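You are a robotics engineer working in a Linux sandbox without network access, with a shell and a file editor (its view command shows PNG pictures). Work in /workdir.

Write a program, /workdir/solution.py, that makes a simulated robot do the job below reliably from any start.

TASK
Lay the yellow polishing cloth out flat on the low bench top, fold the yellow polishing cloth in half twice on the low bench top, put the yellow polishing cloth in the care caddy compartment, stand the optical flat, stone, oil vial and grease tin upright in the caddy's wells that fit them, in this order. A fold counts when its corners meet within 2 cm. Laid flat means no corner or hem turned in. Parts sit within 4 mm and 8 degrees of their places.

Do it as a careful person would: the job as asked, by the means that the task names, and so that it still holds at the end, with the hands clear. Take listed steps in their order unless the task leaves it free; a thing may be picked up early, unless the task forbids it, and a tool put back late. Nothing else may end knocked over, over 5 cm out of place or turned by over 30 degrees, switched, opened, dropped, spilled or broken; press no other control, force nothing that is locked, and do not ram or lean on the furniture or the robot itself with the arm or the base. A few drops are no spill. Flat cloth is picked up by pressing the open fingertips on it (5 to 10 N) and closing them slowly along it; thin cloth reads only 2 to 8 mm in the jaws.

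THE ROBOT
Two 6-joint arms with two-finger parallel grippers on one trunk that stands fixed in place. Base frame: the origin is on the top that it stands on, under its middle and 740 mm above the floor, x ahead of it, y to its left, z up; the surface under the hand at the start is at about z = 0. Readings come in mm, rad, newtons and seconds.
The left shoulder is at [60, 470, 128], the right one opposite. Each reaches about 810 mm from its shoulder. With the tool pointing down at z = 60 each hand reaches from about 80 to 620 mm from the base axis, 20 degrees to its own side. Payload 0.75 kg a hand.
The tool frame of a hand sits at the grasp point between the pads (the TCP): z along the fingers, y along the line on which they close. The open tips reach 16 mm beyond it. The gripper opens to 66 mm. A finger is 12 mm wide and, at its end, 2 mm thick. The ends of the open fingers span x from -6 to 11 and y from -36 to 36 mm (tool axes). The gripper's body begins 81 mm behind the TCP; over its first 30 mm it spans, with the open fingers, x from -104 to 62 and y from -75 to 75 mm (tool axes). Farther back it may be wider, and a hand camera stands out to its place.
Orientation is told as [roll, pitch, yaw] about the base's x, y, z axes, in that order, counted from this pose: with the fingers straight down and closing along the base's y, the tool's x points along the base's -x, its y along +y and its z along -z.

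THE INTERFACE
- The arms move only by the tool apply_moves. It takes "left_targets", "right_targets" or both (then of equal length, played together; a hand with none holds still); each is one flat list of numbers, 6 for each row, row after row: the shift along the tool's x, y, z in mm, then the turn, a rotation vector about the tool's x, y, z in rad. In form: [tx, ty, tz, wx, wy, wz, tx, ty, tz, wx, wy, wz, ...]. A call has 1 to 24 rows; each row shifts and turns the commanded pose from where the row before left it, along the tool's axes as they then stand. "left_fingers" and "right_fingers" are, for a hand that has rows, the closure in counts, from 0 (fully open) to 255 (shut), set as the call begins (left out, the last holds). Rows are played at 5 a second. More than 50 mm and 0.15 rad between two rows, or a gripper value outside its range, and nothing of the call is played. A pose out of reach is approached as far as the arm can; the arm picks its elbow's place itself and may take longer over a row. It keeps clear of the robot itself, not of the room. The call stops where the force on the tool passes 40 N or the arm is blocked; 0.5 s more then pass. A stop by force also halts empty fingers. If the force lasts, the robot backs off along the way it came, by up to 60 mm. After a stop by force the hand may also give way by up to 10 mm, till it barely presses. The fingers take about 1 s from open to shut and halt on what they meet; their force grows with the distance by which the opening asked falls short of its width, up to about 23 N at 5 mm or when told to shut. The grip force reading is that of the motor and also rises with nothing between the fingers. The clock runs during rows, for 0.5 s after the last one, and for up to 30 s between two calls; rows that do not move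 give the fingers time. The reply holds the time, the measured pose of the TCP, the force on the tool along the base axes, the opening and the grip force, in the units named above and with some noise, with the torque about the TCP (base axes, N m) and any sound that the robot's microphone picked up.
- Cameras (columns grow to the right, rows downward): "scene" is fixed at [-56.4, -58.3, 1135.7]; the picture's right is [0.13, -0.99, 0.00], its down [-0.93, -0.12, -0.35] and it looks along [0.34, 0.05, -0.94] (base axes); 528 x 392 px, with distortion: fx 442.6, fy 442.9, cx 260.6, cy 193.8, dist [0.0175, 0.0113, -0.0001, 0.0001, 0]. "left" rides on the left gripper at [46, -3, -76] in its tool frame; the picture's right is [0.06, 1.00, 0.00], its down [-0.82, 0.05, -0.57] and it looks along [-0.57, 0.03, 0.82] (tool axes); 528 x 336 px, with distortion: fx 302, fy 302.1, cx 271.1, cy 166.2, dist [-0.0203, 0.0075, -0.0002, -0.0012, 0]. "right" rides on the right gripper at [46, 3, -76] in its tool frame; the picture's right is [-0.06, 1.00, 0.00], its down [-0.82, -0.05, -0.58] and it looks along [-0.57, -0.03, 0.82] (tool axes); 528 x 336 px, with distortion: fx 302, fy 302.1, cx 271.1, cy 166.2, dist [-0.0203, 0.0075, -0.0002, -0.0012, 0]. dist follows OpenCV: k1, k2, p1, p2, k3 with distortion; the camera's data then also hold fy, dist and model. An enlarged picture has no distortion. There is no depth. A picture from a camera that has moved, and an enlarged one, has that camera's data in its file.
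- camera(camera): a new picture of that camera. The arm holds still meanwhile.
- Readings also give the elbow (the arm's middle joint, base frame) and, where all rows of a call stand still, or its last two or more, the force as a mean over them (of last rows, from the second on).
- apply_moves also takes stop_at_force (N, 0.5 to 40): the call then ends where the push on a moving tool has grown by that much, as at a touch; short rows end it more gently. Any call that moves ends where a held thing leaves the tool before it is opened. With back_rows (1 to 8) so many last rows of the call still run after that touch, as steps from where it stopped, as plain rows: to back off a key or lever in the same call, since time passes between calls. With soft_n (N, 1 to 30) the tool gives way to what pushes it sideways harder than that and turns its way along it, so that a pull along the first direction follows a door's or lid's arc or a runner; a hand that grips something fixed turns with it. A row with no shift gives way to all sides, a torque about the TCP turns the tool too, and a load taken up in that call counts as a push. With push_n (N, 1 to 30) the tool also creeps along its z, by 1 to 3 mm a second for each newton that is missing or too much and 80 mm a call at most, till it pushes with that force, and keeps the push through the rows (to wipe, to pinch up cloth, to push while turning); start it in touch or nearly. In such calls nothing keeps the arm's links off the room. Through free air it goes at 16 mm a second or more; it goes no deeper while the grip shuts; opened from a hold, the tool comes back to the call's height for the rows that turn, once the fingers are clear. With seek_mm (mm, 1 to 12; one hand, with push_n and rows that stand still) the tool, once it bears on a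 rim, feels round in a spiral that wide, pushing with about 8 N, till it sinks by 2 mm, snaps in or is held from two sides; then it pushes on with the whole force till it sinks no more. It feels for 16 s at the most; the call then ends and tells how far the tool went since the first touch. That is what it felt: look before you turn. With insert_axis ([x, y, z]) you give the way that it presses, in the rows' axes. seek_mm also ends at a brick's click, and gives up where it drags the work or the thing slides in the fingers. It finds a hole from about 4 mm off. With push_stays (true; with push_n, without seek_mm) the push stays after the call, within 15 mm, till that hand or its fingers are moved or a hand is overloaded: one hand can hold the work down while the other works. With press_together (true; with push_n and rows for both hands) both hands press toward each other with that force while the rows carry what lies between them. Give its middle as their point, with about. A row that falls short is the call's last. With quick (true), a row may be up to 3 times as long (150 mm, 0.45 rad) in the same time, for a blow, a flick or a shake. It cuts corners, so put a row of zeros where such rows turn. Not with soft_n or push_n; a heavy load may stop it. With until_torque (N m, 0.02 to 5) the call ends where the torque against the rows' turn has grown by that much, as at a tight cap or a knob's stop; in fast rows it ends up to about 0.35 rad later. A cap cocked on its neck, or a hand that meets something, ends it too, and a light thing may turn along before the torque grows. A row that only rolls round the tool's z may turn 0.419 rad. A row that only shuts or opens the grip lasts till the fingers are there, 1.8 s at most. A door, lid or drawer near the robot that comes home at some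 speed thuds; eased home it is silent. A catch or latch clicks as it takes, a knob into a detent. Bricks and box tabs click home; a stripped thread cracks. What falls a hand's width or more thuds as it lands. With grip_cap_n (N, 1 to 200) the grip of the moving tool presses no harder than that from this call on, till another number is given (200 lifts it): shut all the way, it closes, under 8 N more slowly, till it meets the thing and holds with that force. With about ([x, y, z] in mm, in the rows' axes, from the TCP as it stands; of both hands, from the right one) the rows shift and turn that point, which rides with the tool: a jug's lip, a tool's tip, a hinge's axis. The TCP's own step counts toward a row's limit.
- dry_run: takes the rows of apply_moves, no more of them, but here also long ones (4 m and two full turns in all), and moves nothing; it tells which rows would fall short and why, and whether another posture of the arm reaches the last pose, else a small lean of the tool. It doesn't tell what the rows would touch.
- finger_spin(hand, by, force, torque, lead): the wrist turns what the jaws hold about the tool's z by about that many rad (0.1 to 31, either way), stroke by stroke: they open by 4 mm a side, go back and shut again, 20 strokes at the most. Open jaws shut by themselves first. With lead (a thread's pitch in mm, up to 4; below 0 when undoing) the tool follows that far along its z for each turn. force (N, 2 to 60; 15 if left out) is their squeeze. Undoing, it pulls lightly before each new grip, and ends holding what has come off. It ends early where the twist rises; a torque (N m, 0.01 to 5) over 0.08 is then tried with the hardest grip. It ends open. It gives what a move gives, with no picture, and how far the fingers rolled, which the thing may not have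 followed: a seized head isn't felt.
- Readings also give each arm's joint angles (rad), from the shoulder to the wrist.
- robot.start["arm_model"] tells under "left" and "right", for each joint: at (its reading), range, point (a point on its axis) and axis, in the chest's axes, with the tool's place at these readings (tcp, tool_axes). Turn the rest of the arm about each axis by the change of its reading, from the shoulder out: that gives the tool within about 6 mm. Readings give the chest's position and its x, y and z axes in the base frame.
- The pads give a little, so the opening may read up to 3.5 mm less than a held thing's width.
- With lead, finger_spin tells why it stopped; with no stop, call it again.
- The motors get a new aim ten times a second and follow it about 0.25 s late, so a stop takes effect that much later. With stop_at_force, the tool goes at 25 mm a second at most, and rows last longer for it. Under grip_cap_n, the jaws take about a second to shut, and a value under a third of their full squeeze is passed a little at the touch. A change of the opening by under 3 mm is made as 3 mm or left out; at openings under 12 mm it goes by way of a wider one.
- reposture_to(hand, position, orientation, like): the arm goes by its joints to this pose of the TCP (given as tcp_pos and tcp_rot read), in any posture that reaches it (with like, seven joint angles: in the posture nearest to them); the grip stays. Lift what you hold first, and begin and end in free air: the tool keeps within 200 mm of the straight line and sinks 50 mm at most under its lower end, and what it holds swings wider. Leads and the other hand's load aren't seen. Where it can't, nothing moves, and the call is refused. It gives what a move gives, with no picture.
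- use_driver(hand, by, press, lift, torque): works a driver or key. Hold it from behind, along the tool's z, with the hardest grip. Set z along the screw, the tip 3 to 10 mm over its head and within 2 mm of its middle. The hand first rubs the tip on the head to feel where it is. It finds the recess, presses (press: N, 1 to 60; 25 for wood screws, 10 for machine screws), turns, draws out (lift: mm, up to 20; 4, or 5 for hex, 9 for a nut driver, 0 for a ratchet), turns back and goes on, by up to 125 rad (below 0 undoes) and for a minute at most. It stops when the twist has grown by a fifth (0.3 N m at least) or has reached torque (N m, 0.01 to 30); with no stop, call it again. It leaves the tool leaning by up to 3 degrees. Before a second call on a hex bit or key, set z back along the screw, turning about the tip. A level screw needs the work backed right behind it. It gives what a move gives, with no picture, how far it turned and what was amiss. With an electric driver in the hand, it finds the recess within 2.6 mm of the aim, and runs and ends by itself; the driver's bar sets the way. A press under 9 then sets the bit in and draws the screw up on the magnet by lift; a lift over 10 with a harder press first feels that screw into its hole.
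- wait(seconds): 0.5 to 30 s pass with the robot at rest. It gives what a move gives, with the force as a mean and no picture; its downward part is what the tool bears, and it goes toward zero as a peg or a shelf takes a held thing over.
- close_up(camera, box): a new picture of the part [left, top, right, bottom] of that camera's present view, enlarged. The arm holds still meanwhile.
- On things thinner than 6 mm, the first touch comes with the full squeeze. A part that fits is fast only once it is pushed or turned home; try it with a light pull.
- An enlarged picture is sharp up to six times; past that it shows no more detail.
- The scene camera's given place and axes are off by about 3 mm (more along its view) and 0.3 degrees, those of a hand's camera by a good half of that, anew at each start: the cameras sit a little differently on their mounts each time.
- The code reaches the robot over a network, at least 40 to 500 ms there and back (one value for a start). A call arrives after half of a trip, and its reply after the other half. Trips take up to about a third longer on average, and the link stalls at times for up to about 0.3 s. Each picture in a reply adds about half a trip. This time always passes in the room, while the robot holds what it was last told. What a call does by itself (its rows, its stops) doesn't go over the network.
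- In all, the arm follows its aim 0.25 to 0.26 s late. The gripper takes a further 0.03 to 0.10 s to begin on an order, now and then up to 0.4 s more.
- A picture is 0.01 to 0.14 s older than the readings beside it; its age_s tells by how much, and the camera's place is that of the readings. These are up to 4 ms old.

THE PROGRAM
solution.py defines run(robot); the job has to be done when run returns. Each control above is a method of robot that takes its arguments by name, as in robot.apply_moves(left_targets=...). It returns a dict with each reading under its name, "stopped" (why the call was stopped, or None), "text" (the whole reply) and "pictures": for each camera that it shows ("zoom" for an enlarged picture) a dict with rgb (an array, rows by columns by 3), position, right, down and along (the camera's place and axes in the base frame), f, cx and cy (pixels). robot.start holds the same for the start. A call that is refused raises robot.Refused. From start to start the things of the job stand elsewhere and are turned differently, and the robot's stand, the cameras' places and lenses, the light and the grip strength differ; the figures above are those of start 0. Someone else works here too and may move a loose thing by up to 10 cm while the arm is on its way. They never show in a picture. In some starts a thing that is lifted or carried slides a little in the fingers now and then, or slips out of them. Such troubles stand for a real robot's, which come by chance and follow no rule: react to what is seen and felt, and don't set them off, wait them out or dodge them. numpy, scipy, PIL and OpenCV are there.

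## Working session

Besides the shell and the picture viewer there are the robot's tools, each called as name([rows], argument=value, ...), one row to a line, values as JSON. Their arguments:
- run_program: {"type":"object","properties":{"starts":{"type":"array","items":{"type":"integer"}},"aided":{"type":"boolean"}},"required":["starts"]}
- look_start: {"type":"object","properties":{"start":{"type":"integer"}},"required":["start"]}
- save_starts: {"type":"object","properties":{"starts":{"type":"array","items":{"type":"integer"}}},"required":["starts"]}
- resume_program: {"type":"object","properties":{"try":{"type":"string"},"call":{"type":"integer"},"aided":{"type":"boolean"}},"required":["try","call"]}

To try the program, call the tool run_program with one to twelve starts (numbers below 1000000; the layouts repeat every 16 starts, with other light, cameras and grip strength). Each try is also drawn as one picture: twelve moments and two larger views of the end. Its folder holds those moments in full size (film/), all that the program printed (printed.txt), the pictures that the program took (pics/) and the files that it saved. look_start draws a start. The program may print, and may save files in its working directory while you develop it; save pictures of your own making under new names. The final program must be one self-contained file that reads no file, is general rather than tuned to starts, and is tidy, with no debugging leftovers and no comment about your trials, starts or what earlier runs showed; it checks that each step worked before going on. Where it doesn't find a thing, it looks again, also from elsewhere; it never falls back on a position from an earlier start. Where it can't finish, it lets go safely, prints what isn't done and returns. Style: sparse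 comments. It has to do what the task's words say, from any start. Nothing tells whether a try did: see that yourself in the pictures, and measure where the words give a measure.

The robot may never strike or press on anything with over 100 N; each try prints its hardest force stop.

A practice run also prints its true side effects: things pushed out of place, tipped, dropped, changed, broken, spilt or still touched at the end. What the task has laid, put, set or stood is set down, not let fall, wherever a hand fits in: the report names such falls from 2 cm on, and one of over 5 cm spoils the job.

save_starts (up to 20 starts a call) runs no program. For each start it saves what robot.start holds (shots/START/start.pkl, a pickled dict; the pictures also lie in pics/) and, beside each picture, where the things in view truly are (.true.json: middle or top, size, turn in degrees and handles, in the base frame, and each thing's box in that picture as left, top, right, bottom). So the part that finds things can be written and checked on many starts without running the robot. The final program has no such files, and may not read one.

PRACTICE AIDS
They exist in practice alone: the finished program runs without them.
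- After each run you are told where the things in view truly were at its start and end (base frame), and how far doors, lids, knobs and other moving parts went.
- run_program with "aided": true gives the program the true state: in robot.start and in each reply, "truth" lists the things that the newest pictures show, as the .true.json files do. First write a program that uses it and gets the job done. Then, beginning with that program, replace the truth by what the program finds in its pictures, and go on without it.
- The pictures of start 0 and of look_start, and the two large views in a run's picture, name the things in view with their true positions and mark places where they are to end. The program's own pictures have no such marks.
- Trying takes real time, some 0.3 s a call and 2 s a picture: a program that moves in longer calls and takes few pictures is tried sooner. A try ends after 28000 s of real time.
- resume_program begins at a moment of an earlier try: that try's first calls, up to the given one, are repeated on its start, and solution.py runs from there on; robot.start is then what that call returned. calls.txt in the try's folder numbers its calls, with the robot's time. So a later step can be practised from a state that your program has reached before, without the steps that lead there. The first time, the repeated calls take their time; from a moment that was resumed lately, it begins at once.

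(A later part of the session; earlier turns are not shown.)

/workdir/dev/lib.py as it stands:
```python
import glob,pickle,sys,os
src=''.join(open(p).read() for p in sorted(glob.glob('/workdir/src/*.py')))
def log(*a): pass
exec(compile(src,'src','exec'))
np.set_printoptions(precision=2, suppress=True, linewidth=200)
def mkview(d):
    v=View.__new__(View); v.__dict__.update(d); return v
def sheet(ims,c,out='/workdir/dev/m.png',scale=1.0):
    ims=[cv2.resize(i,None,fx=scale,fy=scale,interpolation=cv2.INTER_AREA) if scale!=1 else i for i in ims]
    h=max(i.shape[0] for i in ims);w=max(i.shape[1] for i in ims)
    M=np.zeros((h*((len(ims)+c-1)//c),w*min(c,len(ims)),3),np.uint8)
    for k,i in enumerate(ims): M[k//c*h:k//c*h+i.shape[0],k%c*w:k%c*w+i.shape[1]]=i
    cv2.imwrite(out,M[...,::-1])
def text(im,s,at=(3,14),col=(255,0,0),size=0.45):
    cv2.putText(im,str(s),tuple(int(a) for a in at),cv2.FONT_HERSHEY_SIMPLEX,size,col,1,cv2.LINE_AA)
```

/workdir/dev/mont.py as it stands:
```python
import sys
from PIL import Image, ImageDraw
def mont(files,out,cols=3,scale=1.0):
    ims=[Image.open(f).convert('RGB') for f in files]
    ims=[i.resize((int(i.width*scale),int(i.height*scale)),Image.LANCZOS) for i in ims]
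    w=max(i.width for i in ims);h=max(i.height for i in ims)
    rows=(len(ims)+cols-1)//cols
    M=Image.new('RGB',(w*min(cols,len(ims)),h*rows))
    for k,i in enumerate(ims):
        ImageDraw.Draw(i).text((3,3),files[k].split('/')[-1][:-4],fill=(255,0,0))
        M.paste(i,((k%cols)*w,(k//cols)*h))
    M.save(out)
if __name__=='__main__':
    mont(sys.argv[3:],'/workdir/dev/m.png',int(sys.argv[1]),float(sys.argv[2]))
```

run_program(starts=[1,3,4,5,7,9,11,13,14], aided=true)

```text
start 1: the program ran to its end; ended at 823 s after 391 calls; force stops 0; side effects: ck cloth on the floor; picture: runs/065_start1/film.png
truly, at the start (base frame, mm): yellow polishing cloth middle [495.0, 391.0, 22.0], its own corners [[538.0, 412.0, 1.0], [456.0, 480.0, 1.0], [553.0, 392.0, 1.0], [508.0, 238.0, 1.0]], 21% lying open; low bench top top [230.0, -200.0, 0.0], turned 90.0 degrees; care caddy compartment top [440.0, -223.0, 5.0], turned 6.0 degrees; wooden care caddy middle [436.0, -189.0, 11.0], turned 6.0 degrees; round optical flat middle [223.0, 482.0, 34.0], turned -4.0 degrees; red deburring stone middle [230.0, 322.0, 35.0], turned -124.0 degrees; small oil vial middle [331.0, 261.0, 14.0], turned -89.0 degrees; small grease tin middle [342.0, 400.0, 18.0], turned -89.0 degrees; grey care kit board middle [256.0, 375.0, 9.0], turned 89.0 degrees
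truly, at the end (base frame, mm): low bench top top [230.0, -200.0, 0.0], turned 90.0 degrees; care caddy compartment top [440.0, -226.0, 5.0], turned 6.0 degrees; wooden care caddy middle [436.0, -191.0, 11.0], turned 6.0 degrees; round optical flat middle [342.0, -88.0, 21.0], turned -118.0 degrees; red deburring stone middle [402.0, -81.0, 22.0], turned -174.0 degrees; small oil vial middle [456.0, -77.0, 41.0], turned 144.0 degrees; small grease tin middle [513.0, -70.0, 23.0], turned 55.0 degrees; grey care kit board middle [255.0, 374.0, 9.0], turned 89.0 degrees
FAILED flat the flat cannot be gripped where it is

start 3: the program ran to its end; ended at 1025 s after 608 calls; force stops 1, the hardest at 44 N; side effects: ck cloth on the floor; picture: runs/065_start3/film.png
truly, at the start (base frame, mm): yellow polishing cloth middle [539.0, 371.0, 20.0], its own corners [[598.0, 403.0, 3.0], [514.0, 431.0, 1.0], [492.0, 428.0, 34.0], [562.0, 249.0, 1.0]], 24% lying open; low bench top top [280.0, -200.0, 0.0], turned 90.0 degrees; care caddy compartment top [460.0, -242.0, 5.0], turned 10.0 degrees; wooden care caddy middle [454.0, -208.0, 11.0], turned 10.0 degrees; round optical flat middle [344.0, 466.0, 34.0], turned 7.0 degrees; red deburring stone middle [331.0, 397.0, 35.0], turned 177.0 degrees; small oil vial middle [162.0, 305.0, 14.0], turned 67.0 degrees; small grease tin middle [323.0, 237.0, 18.0], turned -112.0 degrees; grey care kit board middle [288.0, 359.0, 9.0], turned 68.0 degrees
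truly, at the end (base frame, mm): low bench top top [280.0, -200.0, 0.0], turned 90.0 degrees; care caddy compartment top [460.0, -245.0, 5.0], turned 10.0 degrees; wooden care caddy middle [454.0, -210.0, 11.0], turned 10.0 degrees; round optical flat middle [353.0, -114.0, 21.0], turned 158.0 degrees; red deburring stone middle [415.0, -105.0, 22.0], turned 10.0 degrees; small oil vial middle [466.0, -94.0, 41.0], turned 139.0 degrees; small grease tin middle [524.0, -85.0, 23.0], turned 169.0 degrees; grey care kit board middle [288.0, 359.0, 9.0], turned 68.0 degrees
FAILED flat the flat cannot be gripped where it is

start 4: the program ran to its end; ended at 782 s after 417 calls; force stops 0; side effects: ck cloth on the floor; picture: runs/065_start4/film.png
truly, at the start (base frame, mm): yellow polishing cloth middle [447.0, 386.0, 19.0], its own corners [[493.0, 380.0, 1.0], [451.0, 470.0, 1.0], [510.0, 340.0, 1.0], [386.0, 249.0, 1.0]], 22% lying open; low bench top top [180.0, -150.0, 0.0], turned 90.0 degrees; care caddy compartment top [344.0, -243.0, 5.0], turned -13.0 degrees; wooden care caddy middle [352.0, -209.0, 11.0], turned -13.0 degrees; round optical flat middle [231.0, 529.0, 22.0], turned -2.0 degrees; red deburring stone middle [124.0, 329.0, 17.0], turned 177.0 degrees; small oil vial middle [206.0, 187.0, 14.0], turned 173.0 degrees; small grease tin middle [226.0, 366.0, 36.0], turned 158.0 degrees; grey care kit board middle [194.0, 357.0, 9.0], turned 81.0 degrees
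truly, at the end (base frame, mm): low bench top top [180.0, -150.0, 0.0], turned 90.0 degrees; care caddy compartment top [401.0, -236.0, 5.0], turned -12.0 degrees; wooden care caddy middle [408.0, -202.0, 11.0], turned -12.0 degrees; round optical flat middle [348.0, -75.0, 31.0], turned 145.0 degrees; red deburring stone middle [410.0, -86.0, 22.0], turned 168.0 degrees; small oil vial middle [461.0, -98.0, 41.0], turned 65.0 degrees; small grease tin middle [519.0, -110.0, 23.0], turned 69.0 degrees; grey care kit board middle [194.0, 360.0, 9.0], turned 81.0 degrees
FAILED flat the flat cannot be gripped where it is

start 5: the program ran to its end; ended at 656 s after 353 calls; force stops 0; side effects: ck cloth on the floor; picture: runs/065_start5/film.png
truly, at the start (base frame, mm): yellow polishing cloth middle [487.0, 410.0, 19.0], its own corners [[534.0, 423.0, 1.0], [481.0, 524.0, 1.0], [548.0, 390.0, 8.0], [447.0, 286.0, 1.0]], 21% lying open; low bench top top [230.0, -200.0, 0.0], turned 90.0 degrees; care caddy compartment top [359.0, -232.0, 5.0], turned -152.0 degrees; wooden care caddy middle [375.0, -263.0, 11.0], turned -152.0 degrees; round optical flat middle [297.0, 409.0, 25.0], turned 175.0 degrees; red deburring stone middle [246.0, 251.0, 9.0], turned 9.0 degrees; small oil vial middle [178.0, 307.0, 54.0], turned 43.0 degrees; small grease tin middle [205.0, 390.0, 36.0], turned 99.0 degrees; grey care kit board middle [218.0, 356.0, 9.0], turned 70.0 degrees
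truly, at the end (base frame, mm): low bench top top [230.0, -200.0, 0.0], turned 90.0 degrees; care caddy compartment top [356.0, -230.0, 5.0], turned -151.0 degrees; wooden care caddy middle [372.0, -261.0, 11.0], turned -151.0 degrees; round optical flat middle [500.0, -321.0, 21.0], turned 35.0 degrees; red deburring stone middle [445.0, -350.0, 22.0], turned 28.0 degrees; small oil vial middle [400.0, -373.0, 41.0], turned -46.0 degrees; small grease tin middle [346.0, -402.0, 23.0], turned -11.0 degrees; grey care kit board middle [216.0, 356.0, 9.0], turned 69.0 degrees
FAILED flat the flat cannot be gripped where it is

start 7: the program ran to its end; ended at 618 s after 364 calls; force stops 0; side effects: ck cloth on the floor; picture: runs/065_start7/film.png
truly, at the start (base frame, mm): yellow polishing cloth middle [481.0, 404.0, 17.0], its own corners [[524.0, 398.0, 1.0], [473.0, 495.0, 1.0], [560.0, 425.0, 12.0], [405.0, 276.0, 1.0]], 22% lying open; low bench top top [230.0, -150.0, 0.0], turned 90.0 degrees; care caddy compartment top [348.0, -211.0, 5.0], turned -69.0 degrees; wooden care caddy middle [381.0, -198.0, 11.0], turned -69.0 degrees; round optical flat middle [273.0, 523.0, 34.0], turned 160.0 degrees; red deburring stone middle [248.0, 340.0, 29.0], turned 69.0 degrees; small oil vial middle [398.0, 316.0, 14.0], turned -96.0 degrees; small grease tin middle [389.0, 512.0, 18.0], turned 95.0 degrees; grey care kit board middle [304.0, 427.0, 9.0], turned 89.0 degrees
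truly, at the end (base frame, mm): low bench top top [230.0, -150.0, 0.0], turned 90.0 degrees; care caddy compartment top [347.0, -210.0, 5.0], turned -69.0 degrees; wooden care caddy middle [380.0, -198.0, 11.0], turned -69.0 degrees; round optical flat middle [454.0, -79.0, 21.0], turned 45.0 degrees; red deburring stone middle [248.0, 340.0, 29.0], turned 69.0 degrees; small oil vial middle [495.0, -185.0, 41.0], turned 61.0 degrees; small grease tin middle [515.0, -241.0, 23.0], turned 49.0 degrees; grey care kit board middle [304.0, 427.0, 9.0], turned 89.0 degrees
FAILED flat the flat cannot be gripped where it is
FAILED stone the stone cannot be gripped where it is

start 9: the program ran to its end; ended at 707 s after 365 calls; force stops 0; side effects: ck cloth on the floor; picture: runs/065_start9/film.png
truly, at the start (base frame, mm): yellow polishing cloth middle [509.0, 318.0, 18.0], its own corners [[553.0, 319.0, 1.0], [501.0, 398.0, 1.0], [573.0, 329.0, 5.0], [446.0, 218.0, 1.0]], 22% lying open; low bench top top [230.0, -200.0, 0.0], turned 90.0 degrees; care caddy compartment top [442.0, -281.0, 5.0], turned -8.0 degrees; wooden care caddy middle [447.0, -246.0, 11.0], turned -8.0 degrees; round optical flat middle [258.0, 430.0, 34.0], turned 174.0 degrees; red deburring stone middle [308.0, 295.0, 9.0], turned 164.0 degrees; small oil vial middle [202.0, 218.0, 54.0], turned 142.0 degrees; small grease tin middle [173.0, 361.0, 18.0], turned -105.0 degrees; grey care kit board middle [241.0, 320.0, 9.0], turned 74.0 degrees
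truly, at the end (base frame, mm): low bench top top [230.0, -200.0, 0.0], turned 90.0 degrees; care caddy compartment top [442.0, -282.0, 5.0], turned -9.0 degrees; wooden care caddy middle [448.0, -247.0, 11.0], turned -9.0 degrees; round optical flat middle [384.0, -122.0, 21.0], turned 70.0 degrees; red deburring stone middle [445.0, -134.0, 22.0], turned 171.0 degrees; small oil vial middle [497.0, -142.0, 41.0], turned 87.0 degrees; small grease tin middle [552.0, -151.0, 23.0], turned -58.0 degrees
FAILED flat the flat cannot be gripped where it is

start 11: the program ran to its end; ended at 770 s after 489 calls; force stops 0; side effects: ck cloth on the floor; picture: runs/065_start11/film.png
truly, at the start (base frame, mm): yellow polishing cloth middle [522.0, 449.0, 20.0], its own corners [[570.0, 465.0, 1.0], [501.0, 567.0, 1.0], [591.0, 447.0, 1.0], [498.0, 327.0, 1.0]], 21% lying open; low bench top top [230.0, -150.0, 0.0], turned 90.0 degrees; care caddy compartment top [347.0, -239.0, 5.0], turned -73.0 degrees; wooden care caddy middle [381.0, -229.0, 11.0], turned -73.0 degrees; round optical flat middle [204.0, 520.0, 22.0], turned -155.0 degrees; red deburring stone middle [325.0, 322.0, 9.0], turned 34.0 degrees; small oil vial middle [229.0, 326.0, 54.0], turned 146.0 degrees; small grease tin middle [256.0, 382.0, 36.0], turned 87.0 degrees; grey care kit board middle [255.0, 354.0, 9.0], turned 87.0 degrees
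truly, at the end (base frame, mm): low bench top top [230.0, -150.0, 0.0], turned 90.0 degrees; care caddy compartment top [348.0, -241.0, 5.0], turned -74.0 degrees; wooden care caddy middle [382.0, -231.0, 11.0], turned -74.0 degrees; round optical flat middle [467.0, -118.0, 21.0], turned -128.0 degrees; red deburring stone middle [485.0, -179.0, 22.0], turned -74.0 degrees; small oil vial middle [499.0, -229.0, 41.0], turned 63.0 degrees; small grease tin middle [513.0, -285.0, 23.0], turned -119.0 degrees; grey care kit board middle [255.0, 354.0, 9.0], turned 87.0 degrees
FAILED flat the flat is not to be seen

start 13: the program ran to its end; ended at 1143 s after 684 calls; force stops 0; side effects: ck cloth on the floor; picture: runs/065_start13/film.png
truly, at the start (base frame, mm): yellow polishing cloth middle [487.0, 368.0, 18.0], its own corners [[530.0, 388.0, 1.0], [440.0, 444.0, 1.0], [528.0, 427.0, 6.0], [465.0, 230.0, 1.0]], 22% lying open; low bench top top [230.0, -200.0, 0.0], turned 90.0 degrees; care caddy compartment top [374.0, -143.0, 5.0], turned -127.0 degrees; wooden care caddy middle [402.0, -163.0, 11.0], turned -127.0 degrees; round optical flat middle [306.0, 417.0, 22.0], turned 101.0 degrees; red deburring stone middle [194.0, 228.0, 9.0], turned 41.0 degrees; small oil vial middle [338.0, 328.0, 14.0], turned -78.0 degrees; small grease tin middle [213.0, 377.0, 36.0], turned 155.0 degrees; grey care kit board middle [253.0, 295.0, 9.0], turned 101.0 degrees
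truly, at the end (base frame, mm): yellow polishing cloth middle [383.0, 803.0, -730.0], its own corners [[442.0, 681.0, -739.0], [307.0, 819.0, -739.0], [416.0, 852.0, -739.0], [391.0, 922.0, -736.0]], 33% lying open; low bench top top [230.0, -200.0, 0.0], turned 90.0 degrees; care caddy compartment top [401.0, -178.0, 5.0], turned -137.0 degrees; wooden care caddy middle [425.0, -204.0, 11.0], turned -137.0 degrees; round optical flat middle [564.0, -230.0, 21.0], turned -127.0 degrees; red deburring stone middle [517.0, -273.0, 22.0], turned 43.0 degrees; small oil vial middle [477.0, -307.0, 41.0], turned 60.0 degrees; small grease tin middle [435.0, -346.0, 23.0], turned 64.0 degrees
FAILED flat the flat is not to be seen
FAILED stone the stone is not in its well

start 14: the program ran to its end; ended at 630 s after 331 calls; force stops 0; side effects: ck cloth on the floor; picture: runs/065_start14/film.png
truly, at the start (base frame, mm): yellow polishing cloth middle [510.0, 432.0, 19.0], its own corners [[554.0, 440.0, 1.0], [471.0, 527.0, 1.0], [574.0, 477.0, 1.0], [492.0, 295.0, 1.0]], 21% lying open; low bench top top [230.0, -200.0, 0.0], turned 90.0 degrees; care caddy compartment top [348.0, -220.0, 5.0], turned -33.0 degrees; wooden care caddy middle [367.0, -191.0, 11.0], turned -33.0 degrees; round optical flat middle [320.0, 498.0, 22.0], turned 98.0 degrees; red deburring stone middle [282.0, 308.0, 35.0], turned -95.0 degrees; small oil vial middle [341.0, 416.0, 14.0], turned 97.0 degrees; small grease tin middle [218.0, 475.0, 36.0], turned -42.0 degrees; grey care kit board middle [252.0, 386.0, 9.0], turned 99.0 degrees
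truly, at the end (base frame, mm): low bench top top [230.0, -200.0, 0.0], turned 90.0 degrees; care caddy compartment top [352.0, -218.0, 5.0], turned -35.0 degrees; wooden care caddy middle [371.0, -189.0, 11.0], turned -35.0 degrees; round optical flat middle [366.0, -50.0, 21.0], turned -19.0 degrees; red deburring stone middle [418.0, -86.0, 22.0], turned 145.0 degrees; small oil vial middle [459.0, -115.0, 41.0], turned -49.0 degrees; small grease tin middle [507.0, -146.0, 23.0], turned -138.0 degrees; grey care kit board middle [252.0, 386.0, 9.0], turned 99.0 degrees
FAILED flat the flat cannot be gripped where it is
```

```bash
cd /workdir; sed -n '/PARTS from/,$p' runs/065_start1/log.txt | grep -v '^  File\|^    [a-z~^]\|^Trace\|^ *\^\|^ *~' | cut -c1-150 | head -70; for s in 1 3 4 5 7 9 11 13 14; do echo $s $(grep -E "^ seated" runs/065_start$s/log.txt | sed 's/ seated//' | tr '\n' ';' | cut -c1-400); done
```

```text
PARTS from call 91 176.2
  spot flat [225.1 489.2  34. ] 0.84
  spot flat [228.9 303.9  22. ] 0.22
  spot flat [340.4 401.1  22. ] 0.32
  spot flat [227.  352.8  22. ] 0.3
 found flat [221.8 487.4  34. ] [0.0, 0.0, 1.0] 0.58 [False, False]
  top 0.253 0.0
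 move flat left False [221.8 487.4  38. ] [-0.0, -0.0, -1.0] [274.   0.  16.] t 198.4
  hover [3.3 1.8 0. ] 0 0.75 True
  grip 43.0 44.0 [ 0.3 -0.5 -1. ]
  carry 84.97597467382057
  held [-1.2  0.   1.8] 2.0 0.9 True 43.0
  down [ 0.2  0.  -0.2]
caddy [ 407.  -432.2] 6.626707432999594 0.6586021505376344
 move flat right True [274.  -0.  20.] [-0.0, -0.0, -1.0] [ 310.5 -330.6   21. ] t 245.6
  hover [-0.9  0.2  0. ] 0 0.87 True
  grip 42.3 44.0 [-0.7  0.6 -1.3]
  carry 76.66712065874596
  held [4.4 0.  5.2] 10.4 0.67 False 42.3
  well [-1.  -1.5  0. ] -0.4 0.72
  above [-0.2 -0.2 22. ]
  pushed [0.3 1.  8.1]
    STOP 143 stopped in row 5 (right hand): it sank and bears again, or is held from two sides; the commanded pose is now the measured one [64.0, 42.3
  sought [-0.6  0.5 -5.5] time_s: 287.6
left_tcp_pos: [194.2, 712.7, 255.3]
left_tcp_rot: [0.054, 0.017, 1.007]
left_wrist_force: [1.1, -0.1, 1.1]
left_mean force: [0.37, 0.67, -0.12]
left_torque: [-0.12, 0.06, -0.01]
left_gri
 seated flat [ 1.7 -1.   0. ] 0.41
  spot flat [ 434.9 -314.1   22. ] 0.36
  spot flat [ 384.5 -313.3   22. ] 0.37
  spot flat [ 311.5 -332.5   21. ] 0.49
  spot flat [ 311.6 -382.9   44. ] 0.46
 found flat [ 311.2 -328.4   26.1] [-0.42, 0.05, 0.91] 0.66 [True, True]
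  top 0.156 -0.32
FAILED flat Traceback (most recent call last):
<run_path>.Failed: the flat cannot be gripped where it is

DONE flat 157 316.0
  spot stone [234.6 337.5  17. ] 0.96
 found stone [232.2 329.3  35. ] [0.0, 0.0, 1.0] 0.91 [True, True]
  top 0.0 0.0
 move stone left False [232.2 329.3  38. ] [-0.0, 0.0, -1.0] [274.   0.  17.] t 341.2
  hover [ 0.9 -7.8  0. ] 2 0.21 True
  spot stone [262.1 309.2  17. ] 0.97
 found stone [259.5 301.1  35. ] [0.0, 0.0, 1.0] 0.95 [True, True]
  top 0.0 0.0
 move stone left False [259.5 301.1  38. ] [-0.0, 0.0, -1.0] [274.   0.  17.] t 374.7
  hover [-0.2 -0.6  0. ] 0 0.67 True
  grip 17.5 18.0 [-0.6  0.1 -1. ]
  carry 73.02041540958638
  held [-2.5 -0.   2.8] 12.5 0.55 True 17.5
  down [-0.9 -0.4  2.5]
caddy [ 407.7 -431.5] 6.396425179691469 0.5994623655913979
 move stone right True [274.  -0.  20.] [-0.0, -0.0, -1.0] [ 374.1 -322.6   22. ] t 417.1
  hover [-5.2  6.4  0. ] 1 0.87 True
  grip 49.3 50.0 [-0.7 -0.6 -3.6]
  carry 74.38326173520807
  held [ 2.1 -0.  -3.6] -3.0 0.6 False 49.3
  well [-0.4 -1.2  0. ] -0.4 0.54
  above [ 0.1  0.3 20.1]
  pushed [2.7 2.3 9.8]
  sought [ 3.4 -0.2  3.5] time_s: 470.7
left_tcp_pos: [196.0, 711.6, 253.9]
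left_tcp_rot: [0.059, 0.008, 1.007]
left_wrist_force: [0.4, 0.5, -0.5]
left_mean force: [0.43, 0.76, -0.07]
left_torque: [0.0, -0.03, -0.01]
1 flat [ 1.7 -1. 0. ] 0.41; stone [ 4.5 -0.3 0. ] 0.7; stone [ 0.1 -3.2 0. ] 0.72; vial [ 1. -1.5 0. ] 0.71; tin [ 0. -0.2 0. ] 0.96;
3 flat [ 2.6 -1.6 0. ] 0.33; flat [ 2.9 -0. 0. ] 0.3; stone [ 2.2 -1.7 0. ] 0.6; vial [1.3 0.6 0. ] 0.76; tin [ 2.5 -0.5 0. ] 0.89;
4 flat [-1.2 -2.1 0. ] 0.23; stone [-1.3 2.3 0. ] 0.6; vial [-0.9 0.6 0. ] 0.8; tin [1.3 0.6 0. ] 0.9;
5 flat [ 1.4 -3. 0. ] 0.38; stone [ 1.5 -1.9 0. ] 0.59; vial [0.9 0.7 0. ] 0.79; tin [-1.2 -0.6 0. ] 0.9;
7 flat [2. 1.3 0. ] 0.3; vial [-0.1 0.5 0. ] 0.82; tin [ 1.8 -0. 0. ] 0.09; tin [-3. -1.2 0. ] 0.93;
9 flat [1.3 0.3 0. ] 0.36; stone [ 0.1 -2.2 0. ] 0.63; vial [ 1.8 -0.7 0. ] 0.78; tin [-3.6 -1.5 0. ] 0.85;
11 flat [ 2.8 -0.3 0. ] 0.15; stone [ 1. -0.3 0. ] 0.94; vial [ 1.3 -0.2 0. ] 0.68; tin [-0.2 -0.8 0. ] 0.93;
13 flat [ 2.5 -2.3 0. ] 0.2; stone [0. 0. 0.] 0.02; vial [ 4.8 -0.9 0. ] 0.28; vial [-1.5 1.1 0. ] 0.83; tin [-0.2 -1.3 0. ] 0.93;
14 flat [ 1. -1.7 0. ] 0.39; stone [-2.3 -2.4 0. ] 0.72; vial [-3. 1.4 0. ] 0.79; tin [-1.7 0.9 0. ] 0.83;
```

```bash
cd /workdir; for s in 3 4 5 7 9 11 13 14; do echo "== $s"; sed -n '/PARTS from/,$p' runs/065_start$s/log.txt | awk '/^ move/{printf "\n%s %s %s ", $2, substr($3,1,1), $4=="True"?"IN":"st"} /^  hover/{sub(/  hover /,""); printf "| hov %s ", $0} /^  grip/{printf "| w%s ", $2} /^  held/{sub(/  held /,""); printf "| held %s ", $0} /^  down/{printf "|%s", $0} /^  well/{printf "| well %s ", $NF} /^  pushed/{printf "|%s ", $0} /^  sought/{sub(/time_s.*/,""); printf "|%s", $0} /STOP.*force/{printf " FORCE "} /^detour/{printf " DETOUR "} /^travel/{printf " TRAVEL "}' | sed 's/  */ /g; s/\[ /[/g; s/True/T/g; s/False/F/g'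 | cut -c1-210; echo; done
```

```text
== 3

flat l st | hov [-0. 0.4 0. ] 0 0.79 T | w42.5 TRAVEL 
flat r IN | hov [-6.4 6.4 0. ] 0 0.12 T 
flat r IN | hov [-0.1 -0.2 0. ] 0 0.91 T | w42.5 | held [3.3 -0. 0.9] 13.2 0.78 F 42.5 | well 0.75 | pushed [-0.4 0.8 14.7] | sought [-1.2 -1.1 2.9] 
flat r st | hov [-3.5 -0.5 0. ] 18 0.35 F 
flat r st | hov [1.1 2.3 0. ] 1 0.8 F | w42.5 | held [-4. -0. -3.] 0.0 -0.16 T 42.2 | down [-11.7 12.4 8.6] FORCE 
flat r IN | hov [3.1 -4.5 0. ] 0 0.14 T 
flat r IN | hov [-0.1 -0.2 0. ] 0 0.88 T | w43.0 | held [2.9 0. 0.4] 7.4 0.81 F 42.5 | well 0.92 | pushed [0.4 0.2 14.5] | sought [3.3 2.7 -0.1] 
stone l st | hov [0.3 0.3 0. ] 0 0.98 T | w49.2 | held [-0.3 0. 2. ] 1.0 0.8 T 49.2 | down [0.3 0.2 -0.2]
stone r IN | hov [-0.7 0.7 0. ] 0 0.9 T | w49.2 | held [-0.9 0. 3.1] 2.8 0.71 F 49.2 | well 0.73 | pushed [0.3 -0. 5.5] 
vial l st | hov [0.2 0.1 0. ] 0 0.93 T | w26.4 | held [-0.3 -0. -0.8] -2.8 0.8 T 26.4 | down [0.9 -3.2 1.8]
vial l st | hov [0.2 0.5 0. ] 0 0.75 T | w26.4 | held [1. 0. -0.1] 0.7 0.56 T 26.4 | down [0.8 0.3 0.8]
vial r IN | hov [1.1 -0.2 0. ] 0 0.61 T | w26.4 | held [-0.4 0. 1.9] 1.4 0.73 F 26.4 | well 0.81 | pushed [0.3 1.1 5. ] 
tin l st | hov [0. 0. 0.] 0 0.0 T TRAVEL DETOUR 
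tin l st | hov [-0.1 0.1 0. ] 0 0.8 T | w34.3 | held [0.4 0. 2.2] 1.5 0.6 T 34.3 | down [0.1 -0.8 0.4]
tin r IN | hov [0.1 0.9 0. ] 0 0.94 T | w34.6 | held [-2.2 -0. -1.9] -24.3 0.7 F 34.3 | well 0.79 | pushed [2.5 2.9 13.5] | sought [-0.2 1.9 6.5] TRAVEL DETOUR TRAVEL DETOUR 
tin r st | hov [0. 0.4 0. ] 0 0.81 T | w34.6 | held [0.3 0. 2.4] 2.7 0.89 T 34.3 | down [1.2 -0.6 2.2]
tin r st | hov [0.2 0.9 0. ] 1 0.95 T | w34.3 | held [0.1 0. 5.1] -1.6 0.55 F 34.3 | down [1.5 -0.9 -1.6]
tin r IN | hov [0.7 -2.1 0. ] 0 0.9 T | w34.3 | held [-2. -0. 4.9] 5.2 0.51 F 34.3 | well 0.72 | pushed [1.8 0.6 0.1] | w6.7 

== 4

flat l st | hov [-1.3 1.2 0. ] 1 0.72 F | w42.2 | held [-1.5 -0. -9.9] -8.9 0.52 F 42.2 | down [4.2 -3.2 5.9]
flat r IN | hov [7. -4. 0.] 0 0.64 T | w42.2 | held [1.7 -0. -0.9] -7.2 0.66 F 41.8 | well 0.69 | pushed [5.5 1.6 15.7] | sought [2.2 4.9 10.3] | held [9.6 0. 4.1] -2.5 0.22 T 41.3 | down [1.8 2.5 4.3]
flat r IN | hov [-0.1 0.2 0. ] 0 0.91 T | w43.0 | held [5. -0. 14.6] -1.5 0.66 F 43.0 | well 0.75 | pushed [6. 2.7 5.2] 
stone l st | hov [0.1 0.6 0. ] 0 0.8 T | w17.3 | held [0.8 0. 3.7] -2.9 0.7 T 17.3 | down [1.1 -1.3 0.7]
stone r IN | hov [2.3 -1.7 0. ] 0 0.94 T | w49.3 | held [-1.4 -0. 7.9] 6.6 0.65 F 49.3 | well 0.73 | pushed [1.9 -1.1 6.5] | sought [1.2 1.5 -4.5] 
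vial l st | hov [0.2 0.1 0. ] 0 0.89 T | w26.3 | held [4.2 0. -5.7] 4.3 0.75 T 26.3 | down [0.7 -2. 4.9]
vial r st | hov [0.8 -1.3 0. ] 1 0.68 T | w26.3 | held [-0.7 0. 5.2] -0.2 0.4 T 26.3 | down [0.6 0.1 0.2]
vial r IN | hov [0.4 2.2 0. ] 0 0.64 T | w26.5 | held [-0.2 0. 1.1] 0.4 0.83 F 26.4 | well 0.84 | pushed [-0.1 -0.1 1.9] 
tin l st | hov [-0.1 0.5 0. ] 0 0.95 T | w34.3 | held [-1. 0. 0.9] -14.0 0.95 T 34.3 | down [0.3 -1.3 2.2]
tin r IN | hov [-0. 1.5 0. ] 0 0.96 T | w34.4 | held [-3.1 0. 7.1] -2.8 0.5 F 34.3 | well 0.7 | pushed [1.8 0.1 1.1] | w6.7 

== 5

flat l st | hov [2.6 -0.1 0. ] 4 0.13 T 
flat l st | hov [0.2 -0.3 0. ] 0 0.97 T | w42.7 | held [0.3 0. -0.2] -2.5 0.72 T 42.4 | down [-0.1 -1.2 1.2]
flat r IN | hov [1.1 -0.6 0. ] 0 1.0 T | w42.4 | held [5.3 0. -4.5] 1.2 0.6 F 42.4 | well 1.0 | pushed [0.5 0. 21.6] | sought [-4.5 -4.6 5.2] 
stone l st | hov [-1. -0.2 0. ] 1 0.88 T | w49.4 | held [-2.1 0. -2.3] 17.5 0.05 T 49.4 | down [-0.9 0. -1. ]
stone r IN | hov [-0.5 -1.5 0. ] 0 0.94 T | w49.1 | held [-1.9 0. 4. ] 5.6 0.64 F 49.1 | well 0.94 | pushed [1.8 -1.7 5.9] 
vial l st | hov [0.2 0.3 0. ] 0 0.64 T | w26.5 | held [1.1 -0. -1.8] -2.0 0.58 T 26.5 | down [1.3 -2. 2.1]
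vial r IN | hov [2.3 -1.9 0. ] 0 0.58 T | w26.5 | held [-1.8 0. 9.2] 4.4 0.45 F 26.2 | well 0.83 | pushed [1.1 -0.7 2.4] 
tin l st | hov [-0.3 0.1 0. ] 0 0.97 T | w34.3 | held [0. 0. -0.1] -9.1 0.8 T 34.3 | down [0.2 -1.2 0.8]
tin r IN | hov [1.2 -0.3 0. ] 0 0.94 T | w34.6 | held [-2.8 0. 8. ] -14.7 0.52 F 34.6 | well 0.69 | pushed [4.1 -1.7 4.4] | w6.8 

== 7

flat l st | hov [-0. 0.5 0. ] 0 0.7 F | w42.4 | held [-0.7 -0. 1.7] 2.3 0.86 T 42.4 | down [0.5 0.1 -0. ]
flat r IN | hov [-0.4 0.2 0. ] 0 0.9 T | w42.9 | held [4.6 0. 4.2] 6.1 0.65 F 42.9 | well 0.82 | pushed [1.5 0.9 10.5] | sought [-1.2 0.3 -3.8] 
vial l st | hov [0. 0. 0.] 0 0.0 T TRAVEL DETOUR 
vial l st TRAVEL DETOUR | hov [0.3 -0.1 0. ] 0 0.94 T | w26.5 | held [-1. 0. -1.2] 2.8 0.86 F 26.5 | down [0. -1.4 0.3]
vial r IN | hov [-2.6 -1.6 0. ] 0 0.61 T | w26.5 | held [0.2 0. 0.1] -0.8 0.94 F 26.5 | well 0.53 | pushed [0.1 1.4 -0.8] 
tin l st | hov [0.3 -0.2 0. ] 0 0.78 T | w34.3 | held [-2.5 -0. 2. ] 0.9 0.55 T 34.3 | down [-0.8 0.8 -0. ]
tin r IN | hov [-0.9 2.8 0. ] 0 0.93 T | w34.1 | held [-1.7 0. 0.9] -2.1 0.57 F 34.1 | well 0.6 | pushed [5.5 -0.4 15.4] | sought [7.4 0.9 -0.3] 
tin r IN | hov [0.2 -0.4 0. ] 0 0.99 F | w34.6 | held [-1.7 0. 0.6] -1.7 0.71 F 34.6 | well 0.68 | pushed [-0.1 -0.1 0. ] | w6.8 

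== 9

flat l st | hov [-0.7 0.2 0. ] 0 0.85 T | w42.3 | held [-0.1 0. 0.6] -1.3 0.92 T 42.3 | down [1. -0.8 0. ]
flat r IN | hov [1.8 -0.3 0. ] 0 1.0 T | w42.3 | held [2.5 0. 13.1] 16.3 0.59 F 42.3 | well 0.82 | pushed [1.1 -0.5 3.1] 
stone l st | hov [-0.2 0.2 0. ] 0 0.84 T | w49.2 | held [0.1 0. -11.9] -37.7 0.01 T 49.2 | down [-1.6 -0.3 -0.7]
stone r IN | hov [-1.9 -1.5 0. ] 0 0.9 T | w49.2 | held [-0.7 0. 3.9] 4.4 0.61 F 49.2 | well 0.81 | pushed [2. 0.5 14.3] | sought [-1.3 -2.9 -3. ] 
vial l st | hov [-0.1 0.2 0. ] 0 0.65 T | w26.5 | held [1.1 0. 0. ] 0.0 0.9 T 26.5 | down [-0.2 -0.4 0.2]
vial r IN | hov [0.2 -0.6 0. ] 0 0.62 T | w26.5 | held [-0.6 -0. 4.9] 2.7 0.59 F 26.5 | well 0.73 | pushed [3.5 0.1 11.6] | sought [2.1 -2.3 -4. ] 
tin l st | hov [0. 0.5 0. ] 0 0.95 T | w34.0 | held [-0.7 -0. 3.8] 3.5 0.73 T 34.0 | down [-0.5 2.9 0.4]
tin l st | hov [0.5 -1.3 0. ] 0 0.97 T | w34.3 | held [3.5 -0. -1.5] 0.1 0.8 T 34.3 | down [-0.7 -0.1 0.3]
tin r IN | hov [-0.5 0.3 0. ] 0 0.9 T | w34.5 | held [-4.9 0. 5.9] -11.6 0.66 F 34.5 | well 0.74 | pushed [4.9 -0.2 7.5] | sought [5.1 -0.5 -3.3] | w6.7 

== 11

flat l st | hov [-1.2 0.2 0. ] 0 0.99 T | w31.5 | held [1. 0. -1.2] 1.2 0.83 T 31.5 | down [-0.7 -0.9 -0.1]
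flat l st | hov [0.4 0.3 0. ] 1 0.81 T | w42.7 | held [-0.6 0. 3.5] 0.5 0.95 T 42.7 | down [0.9 0.3 -1.6]
flat r IN | hov [0.9 2.9 0. ] 0 0.93 T | w42.8 | held [3.3 -0. -3.6] 11.2 0.88 F 42.7 | well 0.72 | pushed [2.8 1.3 18.2] | sought [5.8 8.3 3.4] 
stone l st | hov [-0.4 0.1 0. ] 1 0.88 T | w49.5 | held [-0.9 -0. -3.8] -4.5 0.3 T 49.5 | down [-0.8 0.9 -1.5]
stone r IN | hov [-2. 1.2 0. ] 1 0.75 T | w17.5 | held [2.8 -0. -0.6] -1.8 0.87 F 17.5 | well 0.37 | pushed [2.1 0.4 15.6] | sought [2.2 -0.5 -1.7] 
vial l st | hov [0.1 0.3 0. ] 0 0.58 T | w26.5 | held [-0. -0. 1.6] 0.5 0.84 T 26.5 | down [-0.4 -1. -0. ]
vial r IN | hov [-0.6 -1.2 0. ] 0 0.59 T | w26.7 | held [0.7 0. 5.8] -2.8 0.8 F 26.5 | well 0.39 | pushed [1.6 0.8 -0.3] 
tin l st | hov [-0.2 0. 0. ] 0 0.96 T | w34.7 TRAVEL 
tin r IN | hov [0. 0. 0.] 0 0.0 T 
tin l st | hov [0.2 0.3 0. ] 0 0.82 T | w34.5 | held [-5.9 0. 8.2] -6.9 0.64 T 34.5 | down [1.1 -2. 2.6]
tin r IN | hov [6.6 7.6 0. ] 0 0.82 T | w34.7 | held [-1.2 -0. 3.9] -25.6 0.04 F 34.3 | well 0.53 | pushed [0.7 1.4 2. ] | w6.8 

== 13

flat l st | hov [1.3 0.1 0. ] 0 0.52 T | w42.4 | held [-0.6 -0. 4.8] -0.4 0.91 T 42.4 | down [1.4 -0.6 -1.1]
flat r IN | hov [3.8 1.1 0. ] 0 0.91 T | w43.0 | held [2.8 0. -0.8] 6.2 0.82 F 43.0 | well 0.75 | pushed [2.5 -2.2 16.7] | sought [0.3 -2.7 1.8] 
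stone l st | hov [0.1 -0.2 0. ] 0 0.87 T | w49.3 | held [1.9 0. -0.4] -4.1 0.75 F 49.3 | down [-0.2 -3.3 1.7]
stone r st | hov [0.2 -0.3 0. ] 0 0.9 T | w49.3 TRAVEL 
stone r IN | hov [-6. 6. 0.] 0 0.18 T 
stone r st | hov [0.3 -0.1 0. ] 0 0.92 T | w49.4 | held [-5. 0. 1.1] -4.1 0.98 T 49.4 | down [-0.6 0.5 0.7]
stone r IN | hov [1.3 -0.1 0. ] 1 0.7 T | w17.3 | held [-1.1 0. 3.8] 22.2 0.67 F 17.3 | well 0.09 | held [0. 0. 7.3] -11.1 0.61 T 17.3 | down [2.9 1.2 0.1]
stone r IN | hov [-0.5 0.1 0. ] 1 0.86 T | w49.3 | held [1. 0. -1.4] -0.1 0.77 F 49.3 | well 0.17 | held [-0.3 0. 4.1] -2.0 0.72 T 49.3 | down [-0. 1.7 1.5]
stone r IN | hov [-3.4 -2.9 0. ] 0 0.72 T | w17.3 | held [4. -0. -2.4] -2.5 0.73 F 17.3 | well 0.11 | held [0.9 0. 2.3] -0.9 0.57 T 17.3 | down [1.3 1.1 1.1]
stone r IN | hov [-0.4 0.3 0. ] 0 0.86 T | w49.3 | held [3.1 0. 3. ] 1.7 0.72 F 49.3 | well 0.19 | held [-2.6 0. 0.5] -1.0 0.71 T 49.3 | down [0.9 -0.8 1. ]
stone r IN | hov [-0.5 0.1 0. ] 0 0.7 T | w17.3 | held [1.8 -0. 1.4] 10.5 0.96 F 17.3 | well 0.61 | pushed [3.8 -0. 18.6] | sought [-4.7 -5.4 -1.7] 
vial l st | hov [0.6 -0.1 0. ] 0 0.94 T | w26.4 | held [1.5 0. -0.2] 5.3 0.7 T 26.4 | down [0. -0.5 -0.7]
vial r IN | hov [-1.4 -6.7 0. ] 0 0.59 T | w26.6 | held [0.5 0. 5.8] 3.5 0.54 F 26.6 | well 0.65 | pushed [3.2 -2.2 8.8] | sought [2.3 -7.1 -7.5] 
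vial r IN | hov [-0.5 -0.3 0. ] 0 0.62 F | w26.5 | held [-2.7 -0. 7.2] 3.7 0.58 F 26.5 | well 0.58 | pushed [2.9 -1.9 8.5] | sought [-3.1 -0.9 1.3] 
tin l st | hov [-0.5 0. 0. ] 0 0.96 T | w34.6 | held [0.2 0. 1.7] -4.4 0.87 T 34.6 | down [-0.3 -1.2 -0.5]
tin r IN | hov [0.5 -0.5 0. ] 0 0.93 T | w34.3 | held [-1.4 0. 8.4] -2.4 0.5 F 34.3 | well 0.86 | pushed [1.9 -0.5 -1.6] | w6.8 

== 14

flat l st | hov [1.2 -0.2 0. ] 1 0.8 T | w42.2 | held [-1.2 0. -5.4] -4.1 0.44 F 42.2 | down [-1.3 0.5 -2.3]
flat r IN | hov [-0.1 -2.2 0. ] 0 0.94 T | w42.9 | held [1.4 0. 11.3] 10.3 0.66 F 42.9 | well 0.57 | pushed [2.3 -1.5 5.2] 
stone l st | hov [-0.9 -0.1 0. ] 1 0.63 T | w17.3 | held [-0.9 0. 1.1] -1.2 0.81 T 17.3 | down [0.8 -1.3 -0.9]
stone r IN | hov [1.5 -0.1 0. ] 0 0.93 T | w49.3 | held [-2.1 0. 5.4] 4.8 0.64 F 49.3 | well 0.67 | pushed [2. -0.4 11.3] | sought [-1.9 -5.9 -4.7] 
vial l st | hov [0.2 -0.6 0. ] 0 0.95 T | w26.2 | held [-0.1 -0. -0.4] 4.5 0.76 F 26.2 | down [-0.3 0.1 -0.6]
vial r IN | hov [-0.7 -3.9 0. ] 0 0.58 T | w26.6 | held [-2.2 0. 5.5] 3.4 0.59 F 26.6 | well 0.62 | pushed [1. -1.3 6. ] | sought [1.5 -1.7 -6.2] 
tin l st | hov [-0.2 0.3 0. ] 0 1.0 T | w34.6 | held [-3.4 0. 3.4] -7.7 0.09 F 34.6 | down [-0.8 -0.2 -0.4]
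tin r IN | hov [-0.6 1.1 0. ] 0 0.89 T | w34.6 | held [-1.4 0. -3. ] -24.0 -0.03 F 34.6 | well 0.76 | pushed [-0.1 -0.9 -0.3] | w6.7 
```

```bash
cd /workdir/runs/065_start1; ls pics | grep zoom.png | tr '\n' ' ' | cut -c1-900; echo; ls w*.png; grep -n "sought\|^DONE" log.txt | cut -c1-60; sed -n '143,150p' calls.txt
```

```text
006_zoom.png 007_zoom.png 008_zoom.png 009_zoom.png 010_zoom.png 011_zoom.png 012_zoom.png 014_zoom.png 015_zoom.png 016_zoom.png 017_zoom.png 018_zoom.png 019_zoom.png 020_zoom.png 022_zoom.png 023_zoom.png 024_zoom.png 025_zoom.png 061_zoom.png 063_zoom.png 064_zoom.png 065_zoom.png 066_zoom.png 067_zoom.png 068_zoom.png 087_zoom.png 089_zoom.png 113_zoom.png 150_zoom.png 176_zoom.png 178_zoom.png 190_zoom.png 205_zoom.png 237_zoom.png 262_zoom.png 264_zoom.png 275_zoom.png 298_zoom.png 301_zoom.png 334_zoom.png 357_zoom.png 359_zoom.png 391_zoom.png 414_zoom.png 416_zoom.png 431_zoom.png 

w05.png
w13.png
w16.png
w21.png
w26.png
46:  sought [-0.6  0.5 -5.5] time_s: 287.6
72:DONE flat 157 316.0
103:  sought [ 3.4 -0.2  3.5] time_s: 470.7
126:  sought [ 1.5 -1.8  3.8] time_s: 554.3
134:DONE stone 263 563.8
159:DONE vial 318 675.3
183:DONE tin 373 788.1
143 287.6 s apply_moves
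144 289.5 s apply_moves
145 291.4 s apply_moves
146 295.7 s apply_moves
147 297.1 s apply_moves
148 297.5 s close_up
149 298.3 s camera
150 299.0 s close_up
```

```bash
cd /workdir; cat > dev/lastz.py <<'EOF'
import sys,glob,cv2,numpy as np
from lib import sheet
ims=[]
for s in (1,3,4,5,11,13):
    f=sorted(glob.glob(f'/workdir/runs/065_start{s}/pics/*_zoom.png'))[-1]
    ims.append(cv2.imread(f)[...,::-1])
sheet(ims,3)
EOF
cd dev; python3 lastz.py; cp m.png m1.png; cd ..; python3 dev/mont.py 3 0.9 runs/065_start1/w05.png runs/065_start1/p05.png runs/065_start1/w26.png runs/065_start1/p26.png runs/065_start1/w13.png runs/065_start1/p13.png
```

```text
(no output)
```

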